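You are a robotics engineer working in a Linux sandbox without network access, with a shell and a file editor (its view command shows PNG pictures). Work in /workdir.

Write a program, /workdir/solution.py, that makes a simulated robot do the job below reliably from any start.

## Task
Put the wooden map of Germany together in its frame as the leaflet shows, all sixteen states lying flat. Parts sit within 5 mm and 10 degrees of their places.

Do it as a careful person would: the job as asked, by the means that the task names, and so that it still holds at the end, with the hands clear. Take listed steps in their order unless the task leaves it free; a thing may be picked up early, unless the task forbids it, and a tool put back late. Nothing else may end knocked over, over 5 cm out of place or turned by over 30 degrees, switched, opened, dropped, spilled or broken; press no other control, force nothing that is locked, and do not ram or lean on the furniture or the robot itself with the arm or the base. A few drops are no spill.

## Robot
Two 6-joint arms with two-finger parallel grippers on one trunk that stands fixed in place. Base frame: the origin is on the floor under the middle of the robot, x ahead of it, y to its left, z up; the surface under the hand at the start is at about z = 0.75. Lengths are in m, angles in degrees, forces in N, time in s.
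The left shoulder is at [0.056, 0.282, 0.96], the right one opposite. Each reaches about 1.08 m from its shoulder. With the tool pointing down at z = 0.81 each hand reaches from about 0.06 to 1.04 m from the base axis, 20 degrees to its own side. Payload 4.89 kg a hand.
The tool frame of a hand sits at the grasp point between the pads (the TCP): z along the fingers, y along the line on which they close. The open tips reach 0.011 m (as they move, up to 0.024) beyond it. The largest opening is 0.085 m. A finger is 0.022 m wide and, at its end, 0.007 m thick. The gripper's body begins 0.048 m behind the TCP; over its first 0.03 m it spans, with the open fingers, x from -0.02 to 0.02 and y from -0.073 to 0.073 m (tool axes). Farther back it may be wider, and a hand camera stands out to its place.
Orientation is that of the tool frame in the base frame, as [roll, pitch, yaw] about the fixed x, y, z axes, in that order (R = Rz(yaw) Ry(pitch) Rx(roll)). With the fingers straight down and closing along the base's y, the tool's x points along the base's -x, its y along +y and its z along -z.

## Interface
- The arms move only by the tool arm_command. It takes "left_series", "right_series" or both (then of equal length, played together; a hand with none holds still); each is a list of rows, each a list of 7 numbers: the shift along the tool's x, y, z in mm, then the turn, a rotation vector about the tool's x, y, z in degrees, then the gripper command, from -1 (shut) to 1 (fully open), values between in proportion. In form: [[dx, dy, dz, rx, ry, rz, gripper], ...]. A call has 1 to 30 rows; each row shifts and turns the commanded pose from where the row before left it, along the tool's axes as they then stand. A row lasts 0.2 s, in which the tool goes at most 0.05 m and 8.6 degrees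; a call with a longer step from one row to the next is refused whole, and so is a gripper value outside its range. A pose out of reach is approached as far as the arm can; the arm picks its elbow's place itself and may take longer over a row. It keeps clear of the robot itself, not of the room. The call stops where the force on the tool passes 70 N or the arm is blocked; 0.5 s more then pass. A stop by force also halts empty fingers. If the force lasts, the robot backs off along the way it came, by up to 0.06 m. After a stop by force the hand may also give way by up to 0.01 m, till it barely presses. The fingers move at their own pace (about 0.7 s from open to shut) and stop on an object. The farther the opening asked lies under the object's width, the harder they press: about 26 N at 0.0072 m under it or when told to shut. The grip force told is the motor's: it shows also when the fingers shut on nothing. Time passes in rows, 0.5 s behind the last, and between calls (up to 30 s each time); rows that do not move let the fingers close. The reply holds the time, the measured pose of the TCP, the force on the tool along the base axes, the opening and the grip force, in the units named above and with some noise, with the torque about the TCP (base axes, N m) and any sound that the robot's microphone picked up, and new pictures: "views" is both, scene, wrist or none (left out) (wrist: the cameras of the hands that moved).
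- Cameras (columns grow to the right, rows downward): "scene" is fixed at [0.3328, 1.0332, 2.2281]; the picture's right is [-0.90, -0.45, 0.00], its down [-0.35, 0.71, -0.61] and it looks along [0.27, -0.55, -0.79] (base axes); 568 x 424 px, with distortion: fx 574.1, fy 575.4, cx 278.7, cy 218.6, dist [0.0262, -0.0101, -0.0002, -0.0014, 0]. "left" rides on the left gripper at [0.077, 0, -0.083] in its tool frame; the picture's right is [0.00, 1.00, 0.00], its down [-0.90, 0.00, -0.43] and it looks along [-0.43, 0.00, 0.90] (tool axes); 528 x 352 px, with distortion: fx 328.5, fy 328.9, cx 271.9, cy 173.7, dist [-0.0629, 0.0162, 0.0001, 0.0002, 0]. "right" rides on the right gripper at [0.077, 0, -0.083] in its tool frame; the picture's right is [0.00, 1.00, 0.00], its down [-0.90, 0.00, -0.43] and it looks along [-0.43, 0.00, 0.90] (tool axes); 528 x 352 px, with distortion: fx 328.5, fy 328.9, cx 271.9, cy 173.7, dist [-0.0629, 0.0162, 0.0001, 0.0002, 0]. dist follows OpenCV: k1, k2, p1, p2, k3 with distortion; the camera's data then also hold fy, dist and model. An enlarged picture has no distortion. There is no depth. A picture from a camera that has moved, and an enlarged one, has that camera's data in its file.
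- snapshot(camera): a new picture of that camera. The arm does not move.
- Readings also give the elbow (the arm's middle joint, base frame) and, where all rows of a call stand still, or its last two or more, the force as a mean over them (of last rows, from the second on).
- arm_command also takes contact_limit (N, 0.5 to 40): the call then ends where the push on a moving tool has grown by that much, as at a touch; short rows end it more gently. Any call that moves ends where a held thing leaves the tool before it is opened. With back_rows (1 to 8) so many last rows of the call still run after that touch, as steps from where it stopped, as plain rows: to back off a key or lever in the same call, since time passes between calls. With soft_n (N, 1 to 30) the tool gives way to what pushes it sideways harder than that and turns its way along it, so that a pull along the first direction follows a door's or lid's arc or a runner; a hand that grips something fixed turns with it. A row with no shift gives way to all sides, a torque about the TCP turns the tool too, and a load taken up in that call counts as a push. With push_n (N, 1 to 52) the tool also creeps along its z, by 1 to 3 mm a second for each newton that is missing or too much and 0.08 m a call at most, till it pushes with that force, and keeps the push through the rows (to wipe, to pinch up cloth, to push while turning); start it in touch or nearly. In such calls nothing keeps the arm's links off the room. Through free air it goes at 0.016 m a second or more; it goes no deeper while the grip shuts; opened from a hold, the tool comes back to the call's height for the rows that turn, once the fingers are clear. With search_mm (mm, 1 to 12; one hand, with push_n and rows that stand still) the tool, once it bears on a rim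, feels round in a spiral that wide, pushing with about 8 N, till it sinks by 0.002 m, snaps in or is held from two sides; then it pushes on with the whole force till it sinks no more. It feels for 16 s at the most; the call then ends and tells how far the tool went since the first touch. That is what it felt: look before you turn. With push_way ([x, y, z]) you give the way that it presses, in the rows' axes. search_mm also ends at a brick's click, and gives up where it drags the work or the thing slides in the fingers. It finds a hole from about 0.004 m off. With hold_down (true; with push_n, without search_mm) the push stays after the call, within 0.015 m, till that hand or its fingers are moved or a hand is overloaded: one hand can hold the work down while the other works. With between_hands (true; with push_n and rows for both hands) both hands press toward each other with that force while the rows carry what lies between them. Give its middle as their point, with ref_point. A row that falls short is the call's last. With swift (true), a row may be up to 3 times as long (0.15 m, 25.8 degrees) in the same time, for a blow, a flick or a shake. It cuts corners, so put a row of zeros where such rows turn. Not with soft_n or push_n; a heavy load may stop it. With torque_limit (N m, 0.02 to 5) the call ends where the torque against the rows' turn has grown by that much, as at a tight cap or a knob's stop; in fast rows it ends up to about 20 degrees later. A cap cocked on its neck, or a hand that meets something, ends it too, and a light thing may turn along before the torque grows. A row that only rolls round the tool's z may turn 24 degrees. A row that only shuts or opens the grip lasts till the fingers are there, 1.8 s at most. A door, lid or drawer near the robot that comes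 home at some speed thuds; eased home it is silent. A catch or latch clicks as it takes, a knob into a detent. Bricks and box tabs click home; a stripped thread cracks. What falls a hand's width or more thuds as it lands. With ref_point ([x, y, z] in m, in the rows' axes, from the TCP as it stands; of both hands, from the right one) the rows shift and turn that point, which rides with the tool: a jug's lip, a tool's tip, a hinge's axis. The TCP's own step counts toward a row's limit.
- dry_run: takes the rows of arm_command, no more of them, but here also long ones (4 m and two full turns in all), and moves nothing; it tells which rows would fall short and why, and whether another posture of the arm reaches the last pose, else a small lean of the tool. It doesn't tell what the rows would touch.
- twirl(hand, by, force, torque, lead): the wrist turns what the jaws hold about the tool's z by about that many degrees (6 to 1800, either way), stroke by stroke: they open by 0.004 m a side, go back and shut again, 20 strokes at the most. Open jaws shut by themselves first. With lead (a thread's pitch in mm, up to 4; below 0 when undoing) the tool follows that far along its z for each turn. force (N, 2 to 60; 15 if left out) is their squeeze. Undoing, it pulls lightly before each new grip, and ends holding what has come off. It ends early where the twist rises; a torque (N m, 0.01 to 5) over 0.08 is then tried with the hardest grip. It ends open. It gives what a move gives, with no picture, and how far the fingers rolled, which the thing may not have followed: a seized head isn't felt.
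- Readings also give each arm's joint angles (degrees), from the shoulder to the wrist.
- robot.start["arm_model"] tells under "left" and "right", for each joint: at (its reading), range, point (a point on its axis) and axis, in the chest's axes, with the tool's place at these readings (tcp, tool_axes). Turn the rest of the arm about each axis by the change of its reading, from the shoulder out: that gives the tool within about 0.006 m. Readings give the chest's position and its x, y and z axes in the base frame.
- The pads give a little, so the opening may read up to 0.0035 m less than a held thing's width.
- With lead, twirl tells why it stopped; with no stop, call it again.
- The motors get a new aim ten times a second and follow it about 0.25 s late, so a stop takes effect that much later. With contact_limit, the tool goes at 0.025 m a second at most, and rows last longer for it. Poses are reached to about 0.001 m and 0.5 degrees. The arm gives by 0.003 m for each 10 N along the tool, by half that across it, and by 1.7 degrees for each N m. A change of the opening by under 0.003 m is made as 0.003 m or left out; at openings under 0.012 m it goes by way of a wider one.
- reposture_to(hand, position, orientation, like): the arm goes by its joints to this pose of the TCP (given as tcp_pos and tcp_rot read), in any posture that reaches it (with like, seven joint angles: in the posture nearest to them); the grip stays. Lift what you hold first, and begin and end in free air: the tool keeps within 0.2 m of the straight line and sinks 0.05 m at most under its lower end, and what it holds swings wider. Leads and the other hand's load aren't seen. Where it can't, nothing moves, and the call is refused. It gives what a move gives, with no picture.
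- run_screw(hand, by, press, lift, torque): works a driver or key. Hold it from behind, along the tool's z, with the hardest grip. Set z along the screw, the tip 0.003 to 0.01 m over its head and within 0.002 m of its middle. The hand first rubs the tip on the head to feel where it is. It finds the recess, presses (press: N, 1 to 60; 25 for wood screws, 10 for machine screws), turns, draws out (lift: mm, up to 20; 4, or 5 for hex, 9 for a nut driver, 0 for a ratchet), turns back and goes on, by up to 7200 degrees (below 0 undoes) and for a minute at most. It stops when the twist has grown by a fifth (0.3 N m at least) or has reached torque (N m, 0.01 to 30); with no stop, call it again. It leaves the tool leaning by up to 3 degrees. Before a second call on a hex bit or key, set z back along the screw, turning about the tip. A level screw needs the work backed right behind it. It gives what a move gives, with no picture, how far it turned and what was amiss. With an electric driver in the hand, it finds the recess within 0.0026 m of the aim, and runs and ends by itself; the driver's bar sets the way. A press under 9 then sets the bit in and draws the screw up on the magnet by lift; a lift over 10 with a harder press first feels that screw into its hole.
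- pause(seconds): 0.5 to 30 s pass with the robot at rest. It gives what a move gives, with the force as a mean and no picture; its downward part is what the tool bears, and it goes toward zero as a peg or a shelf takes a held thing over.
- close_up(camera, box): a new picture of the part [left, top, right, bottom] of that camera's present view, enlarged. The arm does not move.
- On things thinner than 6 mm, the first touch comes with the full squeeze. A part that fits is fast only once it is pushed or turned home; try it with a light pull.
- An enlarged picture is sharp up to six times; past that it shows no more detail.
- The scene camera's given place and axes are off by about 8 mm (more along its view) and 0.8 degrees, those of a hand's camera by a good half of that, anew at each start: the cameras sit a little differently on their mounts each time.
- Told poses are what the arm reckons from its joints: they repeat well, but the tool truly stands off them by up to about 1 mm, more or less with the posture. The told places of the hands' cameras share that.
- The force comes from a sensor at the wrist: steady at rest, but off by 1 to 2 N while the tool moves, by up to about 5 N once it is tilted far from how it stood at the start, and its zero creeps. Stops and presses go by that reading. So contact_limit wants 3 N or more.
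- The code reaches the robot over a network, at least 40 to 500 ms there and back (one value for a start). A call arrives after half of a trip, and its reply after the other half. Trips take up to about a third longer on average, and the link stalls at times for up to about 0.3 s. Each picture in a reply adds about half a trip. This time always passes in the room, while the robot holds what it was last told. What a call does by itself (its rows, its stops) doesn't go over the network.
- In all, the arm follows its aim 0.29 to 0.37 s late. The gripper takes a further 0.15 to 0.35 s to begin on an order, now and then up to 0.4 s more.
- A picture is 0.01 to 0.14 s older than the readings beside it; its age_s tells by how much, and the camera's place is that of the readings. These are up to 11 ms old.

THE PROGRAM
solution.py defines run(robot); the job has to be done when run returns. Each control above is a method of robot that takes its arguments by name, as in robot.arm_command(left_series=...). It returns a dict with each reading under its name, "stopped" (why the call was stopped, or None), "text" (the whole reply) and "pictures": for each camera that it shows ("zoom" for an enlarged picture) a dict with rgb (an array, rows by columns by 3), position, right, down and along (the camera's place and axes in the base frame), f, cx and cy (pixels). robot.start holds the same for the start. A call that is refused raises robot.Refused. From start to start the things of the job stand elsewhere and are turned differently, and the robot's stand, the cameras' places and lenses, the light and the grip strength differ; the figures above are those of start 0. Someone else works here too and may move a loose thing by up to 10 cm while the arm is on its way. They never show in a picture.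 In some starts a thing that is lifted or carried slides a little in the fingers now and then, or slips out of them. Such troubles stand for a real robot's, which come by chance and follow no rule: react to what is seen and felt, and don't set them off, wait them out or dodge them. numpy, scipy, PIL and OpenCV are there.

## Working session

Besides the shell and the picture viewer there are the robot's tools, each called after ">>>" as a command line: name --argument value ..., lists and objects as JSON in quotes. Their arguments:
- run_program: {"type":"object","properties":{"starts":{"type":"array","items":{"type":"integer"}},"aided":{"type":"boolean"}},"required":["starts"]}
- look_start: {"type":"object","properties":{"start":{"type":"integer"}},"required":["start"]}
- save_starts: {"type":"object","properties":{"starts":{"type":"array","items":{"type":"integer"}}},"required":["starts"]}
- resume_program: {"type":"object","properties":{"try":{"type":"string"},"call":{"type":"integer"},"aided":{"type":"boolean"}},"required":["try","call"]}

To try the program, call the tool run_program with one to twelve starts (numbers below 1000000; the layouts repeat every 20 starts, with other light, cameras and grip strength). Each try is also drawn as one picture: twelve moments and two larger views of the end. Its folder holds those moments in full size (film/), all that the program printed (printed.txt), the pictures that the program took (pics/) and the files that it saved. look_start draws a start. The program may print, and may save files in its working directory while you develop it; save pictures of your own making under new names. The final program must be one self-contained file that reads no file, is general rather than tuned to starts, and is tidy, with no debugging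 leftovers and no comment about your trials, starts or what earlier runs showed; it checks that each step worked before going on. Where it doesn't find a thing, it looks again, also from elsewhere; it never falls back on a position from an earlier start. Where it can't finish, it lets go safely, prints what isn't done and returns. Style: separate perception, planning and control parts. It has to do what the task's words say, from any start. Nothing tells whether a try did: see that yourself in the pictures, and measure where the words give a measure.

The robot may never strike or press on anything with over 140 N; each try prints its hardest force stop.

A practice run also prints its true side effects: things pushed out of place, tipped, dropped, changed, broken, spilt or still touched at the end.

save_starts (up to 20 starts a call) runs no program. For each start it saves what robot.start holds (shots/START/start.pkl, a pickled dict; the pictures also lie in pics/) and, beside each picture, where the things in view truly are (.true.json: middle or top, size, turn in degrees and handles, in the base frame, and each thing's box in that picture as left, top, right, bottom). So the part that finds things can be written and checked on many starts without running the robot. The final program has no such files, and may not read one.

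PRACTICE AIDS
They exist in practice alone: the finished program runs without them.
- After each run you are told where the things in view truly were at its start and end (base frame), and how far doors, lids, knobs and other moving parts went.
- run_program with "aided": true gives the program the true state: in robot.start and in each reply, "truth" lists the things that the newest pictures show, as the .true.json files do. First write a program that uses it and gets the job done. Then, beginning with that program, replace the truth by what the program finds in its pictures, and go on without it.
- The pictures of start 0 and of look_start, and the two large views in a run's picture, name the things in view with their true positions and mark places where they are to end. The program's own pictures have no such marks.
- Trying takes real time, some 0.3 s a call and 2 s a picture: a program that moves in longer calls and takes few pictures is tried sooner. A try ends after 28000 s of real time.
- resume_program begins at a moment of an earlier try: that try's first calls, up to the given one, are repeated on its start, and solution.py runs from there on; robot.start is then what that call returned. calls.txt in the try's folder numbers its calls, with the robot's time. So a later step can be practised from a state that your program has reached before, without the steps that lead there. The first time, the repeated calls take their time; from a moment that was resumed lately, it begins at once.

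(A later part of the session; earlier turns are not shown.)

```bash
cd /workdir && sed -n 330,390p parts/1_model.py && cat parts/2_perception.py
```

```text
    """A level shape through a small part's middle that looks from a point like the part, and that shape's pose."""
    middle = transform(pose, (0, 0, PART_HEIGHT / 2))
    hulls = []
    for solid in (np.vstack([at_height(part.outline, z) for z in (0, part.top)]),
                  cylinder(KNOB_RADIUS, part.top, PART_HEIGHT - 0.3)):
        rays = transform(pose, solid) - eye
        hulls.append(hull_of((eye - middle + rays * ((middle - eye)[2] / rays[:, 2:]))[:, :2]))
    groups, swatches = [], []
    for own, other, colour in zip(hulls, hulls[::-1], (part.colour, part.colour if part.is_peg else KNOB_COLOUR)):
        points, normals = dotted([side for side in sides_of(own) if norm(side[1] - side[0]) > 0.4], 0.7, margin=0)
        kept = depth_in(other, points) < -0.5
        groups.append((points[kept], normals[kept], part.top, BRINK, 0))
        swatches.append((at_height((points - 2.0 * normals)[kept], part.top), colour))
    shape = Shape(part.name, hull_of(np.vstack(hulls)), [], part.top, part.colour, *edge_arrays(groups), swatches)
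    return shape, raised(pose_of(middle), -part.top)


def frame_shape():
    width, length, height = FRAME_SIZE
    outline = np.array([(-1, 1), (1, 1), (1, -1), (-1, -1)]) * (width / 2, length / 2)
    recess = grown(CORNERS[:OUTER_CORNERS], HALF_GAP)
    sides = {side for state in STATES for side in sides_of(border_of(state))}
    shared = [(CORNERS[a], CORNERS[b]) for a, b in sorted(sides) if a < b and (b, a) in sides]
    lines, normals = dotted(shared, 2.0, margin=1.5)
    kept = depth_in(recess, lines) > 6
    for hole in city_holes():
        kept &= depth_in(hole, lines) < -1.5
    rings = dotted([side for hole in city_holes() for side in sides_of(hole)], 2.0)
    line_height = 0.2 - RECESS_DEPTH
    edges = edge_arrays([(lines[kept], normals[kept], line_height, LINE, 0),
                         (*rings, line_height, LINE, 0),
                         (*dotted(sides_of(recess[::-1]), 1.6), 0, BRINK, -RECESS_DEPTH),
                         (*dotted(sides_of(outline), 3.0, margin=3), 0, BRINK, -height)])
    return Shape("frame", outline, [recess], 0.0, np.array(FRAME_COLOUR, float), *edges)


FRAME = frame_shape()
PARTS = {name: state_shape(name) if name in STATES else peg_shape(name)
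         for step in LEAFLET_STEPS for name in step}
WITH_KNOB = {**PARTS, **{name: state_shape(name, with_knob=True) for name in STATES}}
WITH_FOOT = {**PARTS, **{name: state_shape(name, with_foot=True) for name in STATES}}


def outline_in_map(name):
    return PARTS[name].outline + PARTS[name].home[:2, 3]


# The states that each city's hole is cut in.
HOSTS = {city: [state for state in STATES if depth_in(outline_in_map(state), outline_in_map(city)).max() > 0]
         for city in CITIES}

# The gripper in its tool frame, with the fingers nearly shut.
FINGER_TIP = 24.7
FINGER_HALF_WIDTH = 11.0
FINGER_THICKNESS = 7.0
POINTING_DOWN = pose_of(turn=(0, 180, 0))


# ======================================================================================================
# Perception
# ======================================================================================================

def camera_pose(picture):
    """The camera's pose as the robot tells it."""
    axes = np.column_stack([picture["right"], picture["down"], picture["along"]])
    pose = pose_of(np.array(picture["position"]) * 1000)
    pose[:3, :3] = Rotation.from_matrix(axes).as_matrix()
    return pose


def finger_blocks(opening):
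    """Boxes in the tool frame that enclose the fingers."""
    blocks = []
    for side in (-1, 1):
        for half_width, inner, outer, back, front in ((11.5, -0.5, 8, -15, 25.5), (12, 5, 15, -25, 15),
                                                      (15, -1, 26, -50, -8), (19, 10, 48, -50, -22)):
            blocks.append(box_corners((-half_width, half_width),
                                      (side * (opening / 2 + inner), side * (opening / 2 + outer)),
                                      (back, front)))
    return blocks


KNOB_BLOCK = cylinder(KNOB_RADIUS + 0.2, PLATE_THICKNESS, PART_HEIGHT)


class View:
    """An undistorted picture from a hand's camera, with the camera's calibrated pose."""

    def __init__(self, picture, correction, tool, opening):
        self.rgb = np.float32(picture["rgb"])
        self.told_pose = camera_pose(picture)
        self.pose = self.told_pose @ correction
        self.tool = tool
        self.focal = picture["f"]
        self.centre = np.array([picture["cx"], picture["cy"]]) - 0.5
        self.fingers = self.blank()
        for block in finger_blocks(opening):
            self.paint_hull(self.fingers, transform(tool, block))

    def moved(self, change):
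        """The same picture, with the camera's pose changed in the base frame."""
        view = copy(self)
        view.pose = change @ self.pose
        return view

    def blank(self):
        return np.zeros(self.rgb.shape[:2], np.uint8)

    def project(self, points):
        local = transform(inv(self.pose), points)
        return local[..., :2] / np.maximum(local[..., 2:], 1) * self.focal + self.centre

    def pixels_per_mm(self, point):
        return self.focal / max(transform(inv(self.pose), point)[2], 30)

    def faces(self, body):
        return transform(inv(self.pose), body.pose[:3, 3])[2] > body.shape.radius / 2

    def paint_hull(self, mask, points):
        pixels = np.clip(self.project(points), -2e4, 2e4)
        cv2.fillConvexPoly(mask, cv2.convexHull(np.int32(np.round(pixels))), 1)

    def paint_plate(self, mask, shape, pose, layers=4):
        for z in np.linspace(shape.top, 0, layers):
            layer = self.blank()
            for polygon, value in [(shape.outline, 1)] + [(hole, 0) for hole in shape.holes]:
                pixels = np.clip(self.project(transform(pose, at_height(polygon, z))), -2e4, 2e4)
                cv2.fillPoly(layer, [np.int32(np.round(pixels))], value)
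            mask |= layer

    def sample(self, pixels):
        """The colours at a two-dimensional array of pixel places."""
        return cv2.remap(self.rgb, np.float32(pixels), None, cv2.INTER_LINEAR, borderMode=cv2.BORDER_REPLICATE)

    def shows(self, pixels, covered, margin=0):
        """Which pixels lie in the picture and off the covered area."""
        size = np.array(covered.shape[::-1])
        inside = ((pixels >= margin) & (pixels <= size - 1 - margin)).all(axis=-1)
        whole = np.clip(np.round(pixels), 0, size - 1).astype(int)
        return inside & (covered[whole[..., 1], whole[..., 0]] == 0)


# ---- Fitting shapes to the edges in a picture ----------------------------------------------------------

class Body:
    """A shape at a supposed pose, with how far that may be off along and about the axes of a pivot (mm, degrees)."""

    def __init__(self, shape, pose, slack, pivot=np.eye(4), parent=None, on_top=False, sunk=False):
        self.shape = shape
        self.supposed = pose       # relative to the parent, if there is one
        self.local = pose
        self.slack = np.array(slack, float)
        self.pivot = pivot         # in the shape's coordinates
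        self.parent = parent
        self.on_top = on_top       # is held above the others, or lies on them
        self.sunk = sunk           # lies in the frame, so that the foot of its wall is hidden
        self.swell = 0.0           # blur and glow move all edges in or out by a fraction of a pixel
        self.seen = 0              # the number of its edge dots in view
        self.support = 0.0         # the share of those that lie on an edge in the picture

    @property
    def pose(self):
        return self.parent.pose @ self.local if self.parent else self.local

    def agrees(self, support=0.6, seen=25):
        return self.seen >= seen and self.support >= support


def widened(mask, pixels):
    size = 2 * int(round(pixels)) + 1
    return cv2.dilate(mask, cv2.getStructuringElement(cv2.MORPH_ELLIPSE, (size, size)))


class Cover:
    """What hides what: the fingers hide all, a part on top all else, knobs the plates, plates the frame."""

    def __init__(self, view, bodies):
        above, knobs, plates, tops = (view.blank() for _ in range(4))
        for body in bodies:
            if body.shape.is_part and view.faces(body):
                view.paint_hull(knobs, transform(body.pose, KNOB_BLOCK))
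                view.paint_plate(above if body.on_top else plates, body.shape, body.pose)
                view.paint_plate(tops, body.shape, body.pose, layers=1)
        self.view = view
        self.of_knobs = widened(view.fingers, 3)
        self.of_plates = self.of_knobs | widened(knobs | above, 2)
        self.of_rim = self.of_plates | widened(tops, 2)
        self.of_lines = self.of_plates | widened(plates, 4)

    def over(self, body, kind):
        if body.shape is FRAME:
            return self.of_lines if kind == LINE else self.of_rim
        if kind == KNOB or not body.shape.is_part:
            return self.of_knobs
        own = self.view.blank()
        self.view.paint_hull(own, transform(body.pose, KNOB_BLOCK))
        if kind == FOOT:
            self.view.paint_plate(own, body.shape, body.pose, layers=1)
        return (self.of_knobs if body.on_top else self.of_plates) | widened(own, 2)


class EdgeMatch:
    """A body's visible edge dots, each paired with the best edge in the picture across it."""

    def __init__(self, view, body, cover, reach):
        shape, pose = body.shape, body.pose
        pixels = view.project(transform(pose, shape.points))
        tangents = np.cross(shape.outward, (0, 0, 1))
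        along = view.project(transform(pose, shape.points + 0.1 * tangents)) - pixels
        along /= np.maximum(norm(along, axis=1), 1e-9)[:, None]
        across = np.c_[-along[:, 1], along[:, 0]]
        off_face = view.project(transform(pose, shape.points + 0.1 * shape.outward)) - pixels
        across *= np.sign((across * off_face).sum(axis=1))[:, None]
        wall_ends = shape.points + np.outer(shape.wall, (0, 0, 1))
        wall = ((view.project(transform(pose, wall_ends)) - pixels) * across).sum(axis=1)

        visible = np.zeros(len(pixels), bool)
        for kind in np.unique(shape.kind):
            chosen = shape.kind == kind
            visible[chosen] = view.shows(pixels[chosen], cover.over(body, kind), margin=4)
        visible &= (shape.kind != FOOT) | ((wall < -3) & (not body.sunk))
        visible &= (shape.kind != KNOB) | (wall < 1)
        self.body, self.view = body, view
        self.points, self.kind = shape.points[visible], shape.kind[visible]
        self.across, self.wall = across[visible], wall[visible]
        self.scale = view.pixels_per_mm(transform(pose, self.points.mean(axis=0))) if visible.any() else 1.0
        self.reach = max(1.5, reach * self.scale)
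        self.targets, self.weights = pixels[visible], np.zeros(visible.sum())
        self.pixels = self.targets
        if visible.any():
            self.search(along[visible])

    def search(self, along):
        """Moves each target to the likeliest edge: a dark line, or where the face's own colour ends."""
        extent = 2 * int(np.ceil(self.reach + 4))
        offsets = np.arange(-extent, extent + 1) / 2
        grid = self.targets[:, None] + offsets[None, :, None] * self.across[:, None]
        profiles = sum(self.view.sample(grid + side * along[:, None]) for side in (-1.2, 0, 1.2)) / 3
        smooth = ndimage.gaussian_filter1d(profiles, 1.5, axis=1)
        level = norm(smooth, axis=2).max(axis=1, keepdims=True) + 30
        slope = np.gradient(smooth, axis=1) * 2
        strength = norm(slope, axis=2) / level
        is_line = self.kind == LINE
        curve = np.gradient(slope[is_line].sum(axis=2), axis=1) * 2
        strength[is_line] = np.maximum(curve, 0) / level[is_line] / np.sqrt(3)

        face = smooth[:, :4].mean(axis=1, keepdims=True)
        unlike_face = norm(np.roll(smooth, 5, axis=1) - face, axis=2) / (norm(face, axis=2) + 30)
        first = np.where((self.kind == BRINK)[:, None], 0.15 + np.exp(-(unlike_face / 0.15) ** 2), 1)
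        peaks = ((strength >= np.roll(strength, 1, axis=1)) & (strength > np.roll(strength, -1, axis=1))
                 & (np.abs(offsets) <= self.reach) & (strength > 0.012))
        score = peaks * first * strength / (strength + 0.06) * np.exp(-0.7 * (offsets / self.reach) ** 2)

        rows, best = np.arange(len(score)), np.clip(score.argmax(axis=1), 1, len(offsets) - 2)
        before, peak, after = (strength[rows, best + k] for k in (-1, 0, 1))
        fraction = np.clip(0.5 * (before - after) / np.minimum(before - 2 * peak + after, -1e-9), -1, 1)
        self.targets = self.targets + (offsets[best] + fraction / 2)[:, None] * self.across
        self.weights = (score.max(axis=1) > 0) * (peak / (peak + 0.03)) ** 2
        self.weights *= np.where((self.wall > 0.2) & (self.wall < 2.5), 0.4, 1)

    def best_shift(self, span):
        """The level shift of the body, by up to span (mm), that lays all its dots on edges at once."""
        steps = np.arange(-span, span + 0.01, max(0.25, 0.7 / self.scale))
        shifts = at_height(box_corners(steps, steps), 0)
        middle = transform(self.body.pose, self.points.mean(axis=0))
        moves = self.view.project(middle + shifts) - self.view.project(middle)
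        half = max(1.0, 0.25 * self.scale) * self.across
        inner, outer = (np.log(self.view.sample(self.pixels + side * half + moves[:, None]) + 20) for side in (-1, 1))
        contrast = norm(outer - inner, axis=2)
        score = (contrast / (contrast + 0.2)).mean(axis=1) - 0.04 * (norm(shifts, axis=1) / span) ** 2
        return shifts[score.argmax()]

    def misses(self):
        """How far, in pixels, each edge in the picture lies outside its dot."""
        pixels = self.view.project(transform(self.body.pose, self.points))
        return ((self.targets - pixels) * self.across).sum(axis=1) - self.body.swell * (self.kind != LINE)

    def slopes(self, pose):
        """How far each dot moves across its edge per step along and about the axes of a pose."""
        points = transform(self.body.pose, self.points)
        x, y, z = transform(inv(self.view.pose), points).T
        du, dv = self.across.T
        in_camera = np.c_[du, dv, -(du * x + dv * y) / z] * (self.view.focal / z)[:, None]
        pull = in_camera @ self.view.pose[:3, :3].T @ pose[:3, :3]
        return np.c_[pull, np.radians(np.cross(transform(inv(pose), points), pull))]

    def on_edge(self):
        return (self.weights > 0.03) & (np.abs(self.misses()) < max(0.8, 0.25 * self.scale))


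def adjust(bodies, matches):
    """One robust Gauss-Newton step for the poses of all bodies."""
    swell_slack = 0.2
    first = {id(body): 7 * index for index, body in enumerate(bodies)}
    normal, pull = np.zeros((7 * len(bodies),) * 2), np.zeros(7 * len(bodies))
    for body in bodies:
        own = first[id(body)] + np.arange(7)
        off = np.r_[step_of(inv(body.supposed @ body.pivot) @ body.local @ body.pivot), body.swell]
< truncated lines 299-384 >
...(pinch)
        body = Body(PARTS[name], moved, slack * (2, 1, 2, 1, 2, 2), pinch, on_top=True)
        body = settled(fit_part(views, body, span=3))
        rival = body.support * min(1.0, body.seen / expected) - 0.05 - 0.02 * norm((body.pose - moved)[:3, 3])
        if body.agrees() and rival > merit:
            best, merit = body, rival
    return best


# ---- Searching a picture for a shape -------------------------------------------------------------------

def colour_likeness(rgb, colour):
    """From 1 to 0: how well colours pass for a paint, under light of unknown strength and a slight cast."""
    ratio = np.log(rgb + 12) - np.log(colour + 12)
    brightness = ratio.mean(axis=-1)
    tint = norm(ratio - brightness[..., None], axis=-1)
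    vividness = np.std(np.log(colour + 12))
    return np.exp(-(tint / (0.17 + 0.55 * vividness)) ** 2 - (brightness / 0.75) ** 2)


class Overhead:
    """A view redrawn as if seen from straight above, true to scale at one height."""
    DIRECTIONS = 8

    def __init__(self, view, low, high, z, cell):
        self.low, self.cell = low, cell
        xs, ys = (np.arange(a, b, cell / 2) - cell / 4 for a, b in zip(low, high))
        fine = np.stack(np.broadcast_arrays(xs[None, :len(xs) // 2 * 2], ys[:len(ys) // 2 * 2, None], z), -1)
        pixels = view.project(fine)
        rgb = view.sample(pixels)
        self.rgb = cv2.resize(rgb, None, fx=0.5, fy=0.5, interpolation=cv2.INTER_AREA)
        self.shown = view.shows(pixels[::2, ::2], widened(view.fingers, 3), margin=1)
        self.edges = self.edge_maps(rgb)

    def edge_maps(self, fine_rgb):
        """For each direction of an edge's normal, from 0 to 1: how clearly such an edge passes by."""
        smooth = np.log(cv2.GaussianBlur(fine_rgb, (0, 0), 1.0) + 20)
        dx, dy = (cv2.Sobel(smooth, cv2.CV_32F, *order) / 4 for order in ((1, 0), (0, 1)))
        cosine, sine = (dx * dx - dy * dy).sum(axis=2), (2 * dx * dy).sum(axis=2)
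        power = np.hypot(cosine, sine) + 1e-9
        strength = power / (power + 0.12 ** 2)
        maps = []
        for angle in 2 * np.pi * np.arange(self.DIRECTIONS) / self.DIRECTIONS:
            aligned = np.maximum((cosine * np.cos(angle) + sine * np.sin(angle)) / power, 0)
            spread = cv2.dilate(np.float32(strength * aligned ** 2), np.ones((3, 3), np.uint8))
            coarse = cv2.resize(spread, None, fx=0.5, fy=0.5, interpolation=cv2.INTER_AREA)
            maps.append(np.where(self.shown, coarse, 0.25))
        return np.float32(maps)

    def likeness(self, colour):
        return np.float32(np.where(self.shown, colour_likeness(self.rgb, np.array(colour, float)), 0.3))

    def mean_around(self, values, radius):
        size = 2 * int(radius / self.cell) + 1
        return cv2.blur(values * self.shown, (size, size))

    def place_of(self, cells):
        rows, columns = np.divmod(cells, self.shown.shape[1])
        return self.low + np.c_[columns, rows] * self.cell

    def gather(self, maps, cells, offsets, layers=0):
        """For each cell, the mean of the maps at some offsets (mm) from it."""
        height, width = self.shown.shape
        columns, rows = np.round(offsets / self.cell).astype(int).T
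        index = cells[:, None] + (layers * height * width + rows * width + columns)
        return maps.take(index, mode="wrap").mean(axis=1)

    def edge_score(self, cells, points, normals):
        angles = np.arctan2(normals[:, 1], normals[:, 0])
        layers = np.round(angles / np.pi * self.DIRECTIONS).astype(int) % self.DIRECTIONS
        return self.gather(self.edges, cells, points, layers)


def anywhere(places):
    return np.ones(len(places), bool)


SQUASHES = [np.eye(2)] + [np.eye(2) - loss * np.outer(way, way)
                          for loss in (0.1, 0.2, 0.3) for way in circle(1.0, 12)[:6]]


class Search:
    """Finds likely poses of shapes that lie flat, in one view, on a surface at about a known height."""

    def __init__(self, view, surface, cell=1.5, distance=480):
        height, width = view.fingers.shape
        rays = np.c_[(box_corners((0, width), (0, height)) - view.centre) / view.focal, np.ones(4)]
        rays = rays @ view.pose[:3, :3].T
        eye = view.pose[:3, 3]
        spread = rays[:, :2] * ((eye[2] - surface) / np.maximum(-rays[:, 2], 0.05))[:, None]
        spread = np.clip(spread, -distance, distance)
        low, high = eye[:2] + spread.min(axis=0) - 60, eye[:2] + spread.max(axis=0) + 60
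        self.view, self.surface = view, surface
        self.plates = Overhead(view, low, high, surface + PLATE_THICKNESS, cell)
        self.knobs = Overhead(view, low, high, surface + PART_HEIGHT - 1, cell)

    def promising_cells(self, shape, paint, allowed, by_knob):
        """Cells worth a closer look, and what the top of a knob at each of them counts."""
        plates, knobs = self.plates, self.knobs
        painted = plates.mean_around(paint, 140 if shape is FRAME else min(16, shape.radius / 2))
        if not by_knob:
            cells = np.flatnonzero(painted > (0.7 if shape is FRAME else 0.5) * painted.max())
            return cells[allowed(plates.place_of(cells))], 0
        top = knobs.likeness(shape.colour if shape.is_peg else KNOB_COLOUR)
        cells = np.flatnonzero((knobs.mean_around(top, 4.5) > 0.15) & (shape.is_small | (painted > 0.25)))
        cells = cells[allowed(plates.place_of(cells))]
        score = knobs.edge_score(cells, *round_edge(KNOB_RADIUS, 16)) + knobs.gather(top, cells, circle(4.2, 8))
        kept = np.argsort(-score)[:1200]
        return cells[kept], score[kept] * (0.7 if shape.is_small else 0.15)

    def poses(self, shape, allowed=anywhere, leaning=False, count=3):
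        """The likeliest poses, best first; allowed tells for an array of places which may be taken.

        What leans looks foreshortened, and its knob is off its place.
        """
        plates = self.plates
        paint = plates.likeness(shape.colour)
        cells, knob_score = self.promising_cells(shape, paint, allowed, by_knob=shape.is_part and not leaning)
        if len(cells) == 0:
            return []
        dots = np.flatnonzero(shape.kind == BRINK)
        dots = dots[::max(1, len(dots) // (120 if shape is FRAME else 50))]
        turns = 1 if shape.is_peg else int(2 * np.pi * shape.radius / (1.8 * plates.cell))
        best, best_yaw = np.full(len(cells), -1.0), np.zeros(len(cells))
        for yaw, squash in product(np.arange(turns) * 360 / turns, SQUASHES if leaning else SQUASHES[:1]):
            turn = flat_pose(yaw=yaw)[:2, :2].T
            points, normals = shape.points[dots, :2] @ turn @ squash, shape.outward[dots, :2] @ turn
            score = (plates.edge_score(cells, points, normals)
                     + 0.6 * plates.gather(paint, cells, (points - 1.3 * plates.cell * normals)[::2])
                     - 0.3 * plates.gather(paint, cells, (points + 2.5 * plates.cell * normals)[::2]))
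            best_yaw = np.where(score > best, yaw, best_yaw)
            best = np.maximum(score, best)
        best += knob_score

        places, found = plates.place_of(cells), []
        z = self.surface + PLATE_THICKNESS - shape.top
        while len(found) < count and best.max() > 0.55:
            top = best.argmax()
            found.append(flat_pose(*places[top], z, best_yaw[top]))
            best[norm(places - places[top], axis=1) < (15 if leaning else 5)] = -1
        return found


def shows_colours(view, body):
    """From 0 to 1: whether a view shows a part's colours where they should be."""
    likeness = 1.0
    for points, colour in body.shape.swatches:
        pixels = view.project(transform(body.pose, points))
        pixels = pixels[view.shows(pixels, view.fingers)]
        if len(pixels) == 0:
            return 0.0
        seen = np.median(view.sample(pixels[None])[0], axis=0)
        likeness = min(likeness, colour_likeness(seen, np.array(colour, float)) / 0.35)
    return likeness


def outline_contrast(view, body):
    """How much the colour typically changes across a part's outline. The grain of a dark picture has little."""
    match = EdgeMatch(view, body, Cover(view, [body]), 0)
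    pixels, across = match.pixels[match.kind == BRINK], match.across[match.kind == BRINK]
    if len(pixels) == 0:
        return 0.0
    offsets = max(1.5, 0.7 * match.scale) * np.linspace(0.6, 1.4, 5)[:, None, None] * across
    inner, outer = (np.log(view.sample(pixels + side * offsets).mean(axis=0) + 20) for side in (-1, 1))
    return np.median(norm(outer - inner, axis=1))


def credibility(view, body):
    """From 0 to 1: how well the edges and colours in a view bear out a fitted part."""
    shape = body.shape
    in_view = min(1.0, body.seen / ((0.25 if shape.is_peg else 0.45) * len(shape.points)))
    contrast = min(1.0, outline_contrast(view, body) / 0.25) if shape.name in CITIES else 1.0
    return body.support * in_view * contrast * shows_colours(view, body)


CREDIBLE, CERTAIN = 0.7, 0.88
LYING_SLACK = (5, 5, 2.5, 0.5, 0.5, 6)


def middle_of(shape):
    return pose_of((*shape.outline.mean(axis=0), PLATE_THICKNESS))


def locate_lying(view, name, pose):
    """A part that lies near a pose. A small one shows its distance poorly, so it is put on the nearest surface."""
    shape = PARTS[name]
    if lean_of(pose) > 1.5:
        return fit_part([view], Body(WITH_KNOB[name], pose, (5, 5, 5, 5, 5, 6), middle_of(shape)), span=5)
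    body = fit_part([view], Body(shape, pose, LYING_SLACK), span=5)
    surface = min(SURFACES, key=lambda z: abs(z - body.pose[2, 3]))
    if shape.is_small and lean_of(body.pose) < 2:
        ray = body.pose[:3, 3] - view.pose[:3, 3]
        place = body.pose[:3, 3] + ray * (surface - body.pose[2, 3]) / ray[2]
        body = fit_part([view], Body(shape, flat_pose(*place, yaw_of(body.pose)), (2, 2, 0.3, 0.2, 0.2, 6)))
    return body


def locate_tilted(view, name, pose):
    """A part that has come to rest on something, and seems to lie near a pose."""
    shape = WITH_KNOB[name]
    middle = middle_of(shape)
    eye, centre = view.pose[:3, 3], (pose @ middle)[:3, 3]
    guesses = [pose]
    for lean, bearing in product((9, 20, 33), np.radians(range(0, 360, 45))):
        turn = lean * np.array([np.cos(bearing), np.sin(bearing), 0])
        guess = pose_of(centre, turn) @ flat_pose(yaw=yaw_of(pose)) @ inv(middle)
        lift = SURFACES[1] - lowest_of(shape, guess)
        guesses.append(shifted(guess, (eye - centre) * lift / (eye - centre)[2]))
    bodies = [Body(shape, guess, (8, 8, 8, 8, 8, 12), middle) for guess in guesses]
    for body in bodies:
        snap(view, body, 5)
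        fit([view], [body], reaches=np.array([4, 3, 2, 1.5, 0.8, 0.4]).clip(max=1.2 if shape.is_small else 4))
    return max(bodies, key=lambda body: credibility(view, body))


def locate_toppled(view, name, pose):
    """The pose of a small part that lies on its side near a pose, and how credible it is."""
    for span, slack in ((5, (5, 5, 4, 0.1, 0.1, 12)), (0, (2, 2, 4, 0.1, 0.1, 5)), (0, (1, 1, 3, 0.1, 0.1, 3))):
        shape, level = silhouette(PARTS[name], pose, view.pose[:3, 3])
        body = Body(shape, level, slack)
        if span:
            snap(view, body, span)
        fit([view], [body], (2, 1.2, 0.6) if span else (0.9, 0.6))
        pose = body.pose @ inv(level) @ pose
    return pose, credibility(view, body)


def locate_loose(view, name, pose, may_lean):
    """The pose of a part that seems to be near a pose, and how credible it is."""
    if is_toppled(pose):
        return locate_toppled(view, name, pose)
    body = locate_lying(view, name, pose)
    belief = credibility(view, body)
    if may_lean and belief < CERTAIN:
        tilted = locate_tilted(view, name, pose)
        if credibility(view, tilted) > max(belief + 0.08, 0.8):
            return tilted.pose, credibility(view, tilted)
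    return body.pose, belief


def find_part(search, shape, allowed):
    """The poses in which the part may lie flat in a searched view, each with its credibility, best first."""
    found = []
    for pose in search.poses(shape, allowed):
        body = Body(shape, pose, LYING_SLACK)
        fit([search.view], [body])
        belief = credibility(search.view, body)
        if belief > CERTAIN:
            return [(body.pose, belief)]
        if belief > (0.5 if shape.is_small else 0.6):
            found.append((body.pose, belief))
    return sorted(found, key=lambda pair: -pair[1])


def find_toppled(search, part, allowed):
    """The same as find_part, for a small part that lies on its side."""
    found = []
    for resting in toppled_poses(part):
        shape, level = silhouette(part, resting, eye=np.array([0, 0, 1e4]))
        found += [locate_toppled(search.view, part.name, pose @ inv(level) @ resting)
                  for pose in search.poses(shape, allowed)]
    return sorted(found, key=lambda pair: -pair[1])


def find_stray(view, name, allowed):
    """Poses in which a fallen part may lie in a view: flat on the table or the frame, on its side, or leaning."""
    part = PARTS[name]
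    for height in (3, 11):
        search = Search(view, TABLE_HEIGHT + height)
        yield from (pose for pose, _ in find_part(search, part, allowed))
    if part.is_small:
        yield from (pose for pose, belief in find_toppled(search, part, allowed)[:2] if belief > 0.55)
    for pose in Search(view, TABLE_HEIGHT + 18, cell=2.5).poses(part, allowed, leaning=True, count=2):
        body = locate_tilted(view, name, pose)
        if credibility(view, body) > 0.55:
            yield body.pose


def find_frame(view, parts_in_frame=()):
    """The frame, wherever it lies in the view, or None."""
    search = Search(view, TABLE_HEIGHT + FRAME_SIZE[2] - PLATE_THICKNESS, cell=4.0)
    for pose in search.poses(FRAME):
        frame = Body(FRAME, pose, (8, 8, 8, 1, 1, 2))
        covering = [Body(PARTS[name], PARTS[name].home, np.ones(6), parent=frame) for name in parts_in_frame]
        fit([view], [frame], reaches=(9, 7, 5, 3, 2, 1, 0.5), others=covering)
        if frame.agrees(seen=250):
            return frame
    return None


def calibrate(sightings, frame_guess):
    """The correction to a camera's told pose, and the frame's pose, that explain views of the frame.

    Each sighting is the camera's told pose and the frame's pose as seen from the camera.
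    """
    level = flat_pose(*frame_guess[:2, 3], TABLE_HEIGHT + FRAME_SIZE[2], yaw_of(frame_guess))
    arm_error = np.array([0.5, 0.5, 0.5, 0.12, 0.12, 0.12])
    slack = np.array([7, 7, 7, 1, 1, 1, 50, 50, 1.5, 0.1, 0.1, 10])

    def misses(x):
        correction, frame = stepped(np.eye(4), x[:6]), stepped(level, x[6:])
        each = [step_of(inv(told @ correction) @ frame @ inv(seen)) / arm_error for told, seen in sightings]
        return np.concatenate([*each, x / slack])

    x = least_squares(misses, np.zeros(12), loss="soft_l1", f_scale=2).x
    return stepped(np.eye(4), x[:6]), stepped(level, x[6:])
```

```bash
cd /workdir && cat parts/3_planning.py parts/4_control.py
```

```text
# ======================================================================================================
# Planning
# ======================================================================================================

CARRY_HEIGHT = 46.0      # of a carried part's underside over the table: clear of the knobs of the others
LOOK_HEIGHT = 48.0       # of the hand over its grasp, while it looks at the part
TIP_CLEARANCE = 3.0      # between the fingertips and the plate
APPROACH_OPENING = 26.0
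RELEASE_OPENING = 21.0
HEADINGS = range(-180, 180, 10)
TILTS = (0, -6, 6, -12, 12, -18, 18, -24, 24)
RIGHTING_TILT = 62.0     # as far as the gripper can be laid over; from there a toppled part falls on its plate
STEEP_TILTS = (-30, 30, -36, 36, -42, 42)    # only to fetch what lies far off


def downward(heading, tilt=0.0):
    """A tool that points down. At heading 0 its camera is on the robot's side; a tilt lifts the camera."""
    return flat_pose(yaw=heading) @ POINTING_DOWN @ pose_of(turn=(0, tilt, 0))


def heading_of(tool):
    return np.degrees(np.arctan2(-tool[0, 1], tool[1, 1]))


def is_laid_over(tool):
    return lean_of(tool) < 130


class Reach:
    """Which tool poses an arm can take, from the robot's own model of it."""
    SPARE = 12.0         # the arm is never stretched closer than this to its full length
    TWIST = 168.0        # nor the last joint turned farther than this

    def __init__(self, start, side):
        model = start["arm_model"][side]
        chest = pose_of(np.array(start["chest position"]) * 1000)
        chest[:3, :3] = np.array(start["chest axes"]).T
        points = transform(chest, np.array(model["point"]) * 1000)
        tcp = transform(chest, np.array(model["tcp"]) * 1000)
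        axes = np.array(model["axis"]) @ chest[:3, :3].T
        self.base = points[0]
        self.length = sum(norm(np.cross(points[b] - points[a], axes[1])) for a, b in ((1, 3), (3, 4)))
        self.wrist_link = norm(np.cross(points[5] - tcp, axes[6]))
        self.hand = norm(np.cross(points[5] - tcp, axes[5]))
        self.sideways = (tcp - self.base) @ axes[1]

    def posture(self, tool):
        """The arm's unused length, and the bearing in which it points."""
        wrist = tool[:3, 3] - self.hand * tool[:3, 2] - self.base
        bearing = np.arctan2(wrist[1], wrist[0]) - np.arcsin(np.clip(self.sideways / norm(wrist[:2]), -1, 1))
        across = np.array([-np.sin(bearing), np.cos(bearing), 0])
        outward = np.cross(tool[:3, 2], across)
        span = norm(np.cross(wrist - self.wrist_link * outward / norm(outward), across))
        return self.length - span, np.degrees(bearing)

    def heading(self, tool):
        """The tool's heading, counted the way round that the last joint can turn."""
        bearing = self.posture(tool)[1]
        return bearing + wrap(heading_of(tool) - bearing)

    def strain(self, tool):
        """A cost that grows toward the arm's limits; infinite beyond them."""
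        spare, bearing = self.posture(tool)
        twist = abs(wrap(heading_of(tool) - bearing))
        if spare < self.SPARE or twist > self.TWIST:
            return np.inf
        return (max(0.0, 45 - spare) / 15) ** 2 + (twist / 130) ** 4

    def within(self, tool):
        """The pose, drawn toward the arm's base as far as needed to be in reach."""
        inward = np.r_[(self.base - tool[:3, 3])[:2], 0]
        for _ in range(20):
            missing = self.SPARE - self.posture(tool)[0]
            if missing <= 0:
                break
            tool = shifted(tool, (missing + 0.5) * inward / norm(inward))
        return tool

    def line(self, start, goal):
        """Poses from one to another: straight, but for staying in reach and in the last joint's range."""
        first, last = self.heading(start), self.heading(goal)
        upright = flat_pose(yaw=-first) @ start
        leaning = step_of(inv(upright) @ flat_pose(yaw=-last) @ goal)[3:]
        shift = goal[:3, 3] - start[:3, 3]
        count = int(max(norm(shift) / 40, (abs(last - first) + norm(leaning)) / 8)) + 1
        poses = []
        for share in np.arange(1, count) / count:
            pose = flat_pose(yaw=first + share * (last - first)) @ upright @ pose_of(turn=share * leaning)
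            pose[:3, 3] = start[:3, 3] + share * shift
            poses.append(self.within(pose))
        return [*poses, goal]


def route(reach, start, goal, frame=None):
    """Poses from start to goal that climb first, sink last, and stay in front of the leaflet.

    A tool that is laid far over is upright on the way.
    """
    height = max(start[2, 3], goal[2, 3])
    ends = [shifted(downward(heading_of(pose)), pose[:3, 3]) if is_laid_over(pose) else pose for pose in (start, goal)]
    ends = [reach.within(raised(pose, height - pose[2, 3])) for pose in ends]
    corners = [start, ends[0]]
    if frame is not None and norm((goal - start)[:2, 3]) > 100:
        for end in ends:
            behind = transform(inv(frame), end[:3, 3])[1] - (FRAME_SIZE[1] / 2 - 25)
            corners.append(shifted(end, -max(behind, 0) * frame[:3, 1]))
    corners += [ends[1], goal]
    poses, last = [], start
    for index, corner in enumerate(corners[1:], start=2):
        if index == len(corners) or np.abs(step_of(inv(last) @ corner)).max() > 4:
            poses += reach.line(last, corner)
            last = corner
    return poses


def viewpoint(reach, camera_in_tool, target, distance, heading=0.0, tilt=0.0):
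    """A tool pose from which the camera looks at a point, or as near to that as the arm reaches."""
    tool = downward(heading, tilt)
    return reach.within(shifted(tool, target - transform(tool @ camera_in_tool, (0, 0, distance))))


def grasp_of(heading, tilt):
    """The tool's pose in a part's coordinates, with the pads on the knob."""
    overlap, tool = 5.0, downward(heading, tilt)
    height = (PLATE_THICKNESS + TIP_CLEARANCE + overlap * np.cos(np.radians(tilt))
              + FINGER_HALF_WIDTH * abs(np.sin(np.radians(tilt))))
    return flat_pose(z=height) @ tool @ pose_of((0, 0, overlap - FINGER_TIP))


def crowding(tool, knobs, opening):
    """A cost for fingers that come close to the knobs of other parts; infinite where they would touch."""
    if len(knobs) == 0:
        return 0.0
    extent = (FINGER_HALF_WIDTH, opening / 2 + FINGER_THICKNESS + 3)
    beside = np.abs(transform(inv(tool), knobs)[:, :2]) - extent
    clearance = norm(np.maximum(beside, 0), axis=1).min() - KNOB_RADIUS
    return np.inf if clearance < 1 else (max(0.0, 7 - clearance) / 3) ** 2


def overhang(tool, camera_in_tool, frame):
    """A cost for a camera that sticks out to the back of the table, where tall things stand."""
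    hand, camera = transform(inv(frame), [tool[:3, 3], (tool @ camera_in_tool)[:3, 3]])[:, 1]
    beyond = camera - max(FRAME_SIZE[1] / 2, hand - 25)
    return np.inf if beyond > 25 else (max(0.0, beyond + 15) / 25) ** 2


def grasp_cost(reach, camera_in_tool, tool, opening, knobs, frame):
    """A cost for taking or leaving a part with the tool at a pose; infinite where that cannot be done."""
    return (max(reach.strain(tool), reach.strain(raised(tool, LOOK_HEIGHT)))
            + crowding(tool, knobs, opening) + overhang(tool, camera_in_tool, frame))


def askew(tool, camera_in_tool):
    """A cost for a tool that follows a tilted knob: one finger is lower than the other, or the camera low."""
    roll = np.degrees(np.arcsin(tool[2, 1]))
    camera_height = (tool @ camera_in_tool - tool)[2, 3]
    return np.inf if camera_height < 0 else (roll / 4) ** 2 + (max(0.0, 40 - camera_height) / 10) ** 2


def hidden_share(view, shape, grasp):
    """How much of a held part's outline the hand's camera would not see."""
    pixels = view.project(transform(view.tool @ inv(grasp), shape.points[shape.kind == BRINK]))
    return 1 - view.shows(pixels, view.fingers, margin=4).mean()


@dataclass
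class Transfer:
    """A way for one hand to bring a part from where it lies to a place."""
    cost: float
    grasp: np.ndarray
    place: np.ndarray


def plan_transfer(reach, view, shape, lying, places, tilts, knobs, frame, tried_headings):
    """The best grasp that serves both where the part lies and at one of the places, or None."""
    def cost_at(tool, opening):
        return grasp_cost(reach, camera_in_tool, tool, opening, knobs, frame)

    camera_in_tool, best = inv(view.tool) @ view.pose, None
    for tilt, heading in product(tilts, HEADINGS):
        grasp = grasp_of(heading, tilt)
        cost = (tilt / 10) ** 2 + 4 * hidden_share(view, shape, grasp)
        if best and cost >= best.cost:
            continue
        taking = lying @ grasp
        cost += cost_at(taking, APPROACH_OPENING) + askew(taking, camera_in_tool)
        cost += sum(2 * np.exp(-(wrap(heading_of(taking) - tried) / 35) ** 2) for tried in tried_headings)
        for place in places:
            if cost < (best.cost if best else np.inf):
                total = cost + cost_at(place @ grasp, RELEASE_OPENING)
                if total < (best.cost if best else np.inf):
                    best = Transfer(total, grasp, place)
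    return best


def plan_righting(reach, camera_in_tool, shape, lying, spots, knobs, frame):
    """The best transfer that stands a toppled part up on one of the free spots, or None.

    Where it can only be taken with the camera on its plate's side, it is just laid down there, better turned.
    """
    def cost_at(tool):
        return grasp_cost(reach, camera_in_tool, tool, APPROACH_OPENING, knobs, frame)

    from_above = grasp_of(np.degrees(np.arctan2(lying[2, 1], lying[2, 0])), 90)
    ways = (from_above, RIGHTING_TILT, 0), (from_above @ flat_pose(yaw=180), lean_of(lying) - 90, 20)
    options = []
    for (grasp, tilt, detour), slide, spot, side in product(ways, (-1, 5), spots, (-90, 90)):
        grasp = raised(grasp, slide)
        place = downward(reach.posture(spot @ POINTING_DOWN)[1] + side, tilt) @ inv(grasp)
        place = shifted(place, spot[:3, 3] - np.r_[place[:2, 3], lowest_of(shape, place)])
        wrist = transform(inv(frame) @ place @ grasp, (0, 0, -reach.hand))
        room = norm((knobs - spot[:3, 3])[:, :2], axis=1).min(initial=50)
        cost = detour + slide / 2 + abs(wrist[0]) / 100 + (50 - room) / 3
        options.append(Transfer(cost + cost_at(lying @ grasp) + cost_at(place @ grasp), grasp, place))
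    return min((option for option in options if option.cost < np.inf), key=lambda option: option.cost, default=None)


def fitting_place(shape, seated, yaw=0.0):
    """The part's place in the map that leaves the widest gaps to the rim and to its neighbours as they lie."""
    home = shape.home @ flat_pose(yaw=yaw)
    on_outline = shape.kind == BRINK
    points = transform(home, shape.points[on_outline])
    outward = shape.outward[on_outline] @ home[:3, :3].T
    narrowing = np.zeros(len(points))
    for name, pose in seated.items():
        other = PARTS[name]
        if not other.is_peg:
            facing = depth_in(outline_in_map(name), (points + 2.5 * outward)[:, :2]) > 0
            moved = transform(pose @ inv(other.home), points) - points
            narrowing[facing] = -(moved * outward).sum(axis=1)[facing]
    turning = 0 if shape.is_peg else np.cross(points - home[:3, 3], outward)[:, 2] / shape.radius
    slopes = np.c_[outward[:, :2], turning + np.zeros(len(points))]

    def tightness(step):
        return np.logaddexp.reduce((narrowing + slopes @ step) / 0.12) * 0.12 + 0.1 * step @ step

    x, y, turn = minimize(tightness, np.zeros(3)).x
    return shifted(home @ flat_pose(yaw=np.degrees(turn / shape.radius)), (x, y, 0))


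def lies_home(shape, pose):
    """Whether a part at a pose in map coordinates lies flat in its place."""
    off = inv(shape.home) @ pose
    unevenness = np.abs(transform(off, at_height(shape.outline, 0))[:, 2]).max()
    turn = 0 if shape.is_peg else abs(yaw_of(off))
    return norm(off[:2, 3]) < 3.5 and turn < 7 and unevenness < (3 if shape.is_small else 4)


def intrusion(shape, pose, empty_places):
    """How far a part, at a pose in map coordinates, reaches into places that are still to be filled."""
    points = transform(pose, shape.points[shape.kind == BRINK])[:, :2]
    others = [name for name in empty_places if name != shape.name]
    return max((depth_in(outline_in_map(name), points).max() for name in others), default=0.0)


def stopovers(shape, clearings, towards, count=24):
    """Poses, nearest to a point first, at which a part lies wholly within flat areas that are known to be free.

    Each clearing is a shape and the pose at which there is room for it.
    """
    areas = [(transform(pose, at_height(other.outline, 0))[:, :2], pose[2, 3]) for other, pose in clearings]
    spots = [shifted(pose, (x, y, 0)) for _, pose in clearings for x, y in product((-20, 0, 20), repeat=2)]
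    spots.sort(key=lambda spot: norm((spot[:3, 3] - towards)[:2]))
    rim = at_height(grown(shape.outline, 3), 0)
    found = []
    for spot, yaw in product(spots, range(0, 360, 30)):
        pose = flat_pose(*spot[:3, 3], yaw)
        corners = transform(pose, rim)[:, :2]
        depths = [depth_in(area, corners) for area, z in areas if abs(z - pose[2, 3]) < 2]
        if np.max(depths, axis=0).min() > -1.5:
            found.append(pose)
        if len(found) == count:
            break
    return found


# ======================================================================================================
# Control
# ======================================================================================================

FULL_OPENING = 85.0
TOUCH_FORCE = 4.0
BUMP_FORCE = 8.0
GIVE = 0.3               # of the arm, in mm for each newton


class Interrupted(Exception):
    """A move did not get where it was meant to."""


class Arm:
    """One arm with its gripper and camera."""

    def __init__(self, robot, side):
        self.robot, self.side = robot, side
        self.reach = Reach(robot.start, side)
        self.read(robot.start)
        self.aim = self.pose           # the commanded pose, which the rows of a call start from
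        self.jaws = FULL_OPENING       # the commanded opening
        self.lens = robot.start["pictures"][side]
        self.mount = inv(self.pose) @ camera_pose(self.lens)
        self.correction = np.eye(4)    # from the camera's told pose to its true one

    def read(self, reply):
        self.pose = pose_of(np.array(reply[f"{self.side}_tcp_pos"]) * 1000)
        self.pose[:3, :3] = Rotation.from_euler("xyz", reply[f"{self.side}_tcp_rot"], degrees=True).as_matrix()
        self.force = np.array(reply[f"{self.side}_force"])
        self.opening = reply[f"{self.side}_opening"] * 1000

    @property
    def camera_in_tool(self):
        return self.mount @ self.correction

    @property
    def gripping_view(self):
        """A view that tells what the camera can see past the fingers while they hold a knob."""
        return View(self.lens, self.correction, camera_pose(self.lens) @ inv(self.mount), 2 * KNOB_RADIUS)

    @property
    def holds_knob(self):
        return self.jaws == 0 and abs(self.opening - 2 * KNOB_RADIUS) < 4.5

    def command(self, steps, **options):
        grip = 2 * self.jaws / FULL_OPENING - 1
        rows = [[*map(float, step), grip] for step in steps]
        try:
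            reply = self.robot.arm_command(**{f"{self.side}_series": rows}, **options)
        except self.robot.Refused as refusal:
            raise Interrupted(f"a move was refused: {refusal}") from refusal
        self.read(reply)
        if reply["stopped"]:
            self.aim = self.pose
            raise Interrupted(reply["stopped"])

    def follow(self, poses, stride=45.0, rest=2, **options):
        """Commands the tool through the poses and lets it come to rest."""
        steps = []
        for start, goal in zip([self.aim, *poses], poses):
            whole = step_of(inv(start) @ goal)
            count = int(max(norm(whole[:3]) / stride, norm(whole[3:]) / 8.4)) + 1
            between = [stepped(start, whole * index / count) for index in range(count + 1)]
            steps += [step_of(inv(a) @ b) for a, b in zip(between, between[1:])]
        steps += [np.zeros(6)] * rest
        for first in range(0, len(steps), 30):
            self.command(steps[first:first + 30], **options)
        self.aim = poses[-1] if poses else self.aim

    def move(self, poses, stride=45.0, **options):
        """A move through free air, after which the reckoned aim is brought into line with the reading."""
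        self.follow(poses, stride, **options)
        if norm((self.pose - self.aim)[:3, 3]) > 2:
            self.aim = self.pose
            self.follow(poses[-1:], stride=10, **options)
        if norm((self.pose - self.aim)[:3, 3]) > 5:
            self.aim = self.pose
            raise Interrupted("the arm fell short")
        self.aim = stepped(self.aim, 0.25 * step_of(inv(self.aim) @ self.pose))

    def travel(self, goal, frame=None):
        self.move(route(self.reach, self.aim, goal, frame))

    def rise(self, height):
        self.move([self.reach.within(raised(self.aim, height))], stride=12)

    def set_jaws(self, opening):
        if opening != self.jaws:
            self.jaws = opening
            self.follow([], rest=3)

    def align(self, goal, point):
        """Brings a point under the tool exactly over its goal; finer than the arm's steps, that is done by leaning."""
        self.follow([goal], stride=8)
        for _ in range(4):
            reached = transform(self.pose, point)
            miss = (transform(goal, point) - reached) * (1, 1, 0)
            lever = reached - self.pose[:3, 3]
            lean = np.degrees(np.cross(lever, miss)) / (lever @ lever)
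            if norm(miss) < 0.25:
                break
            if norm(miss) > 0.7:
                self.follow([shifted(self.aim, miss)])
            else:
                self.follow([self.aim @ pose_of(turn=lean @ self.aim[:3, :3])])

    def sink(self, depth, stride, force=TOUCH_FORCE):
        """Goes straight down until the tool bears on something with a force, by depth at the most."""
        start = self.aim
        try:
            self.follow([raised(start, -depth)], stride, contact_limit=force)
        except Interrupted:
            if norm((self.pose - start)[:2, 3]) < 3:
                self.aim = raised(start, (self.pose - start)[2, 3])

    def press(self, force):
        """Pushes a peg down its hole as far as the force takes it."""
        self.sink(PLATE_THICKNESS + GIVE * force + 2, stride=1.0, force=force)

    def look(self, point=None, radius=0.0):
        """The camera's whole view, or the part of it round a point."""
        height, width = self.lens["rgb"].shape[:2]
        low, size = np.zeros(2), np.array([width, height], float)
        if point is not None:
            x, y, z = transform(inv(self.pose @ self.camera_in_tool), point)
            scale = self.lens["f"] / max(z, 30)
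            middle = np.array([self.lens["cx"], self.lens["cy"]]) + scale * np.array([x, y])
            part = size * np.clip(2 * radius * scale / height, 1 / 6, 1)
            low, size = np.clip(middle - part / 2, 0, size - part), part
        reply = self.robot.close_up(camera=self.side, box=[int(edge) for edge in (*low, *(low + size))])
        return View(reply["pictures"]["zoom"], self.correction, self.pose, self.opening)
```

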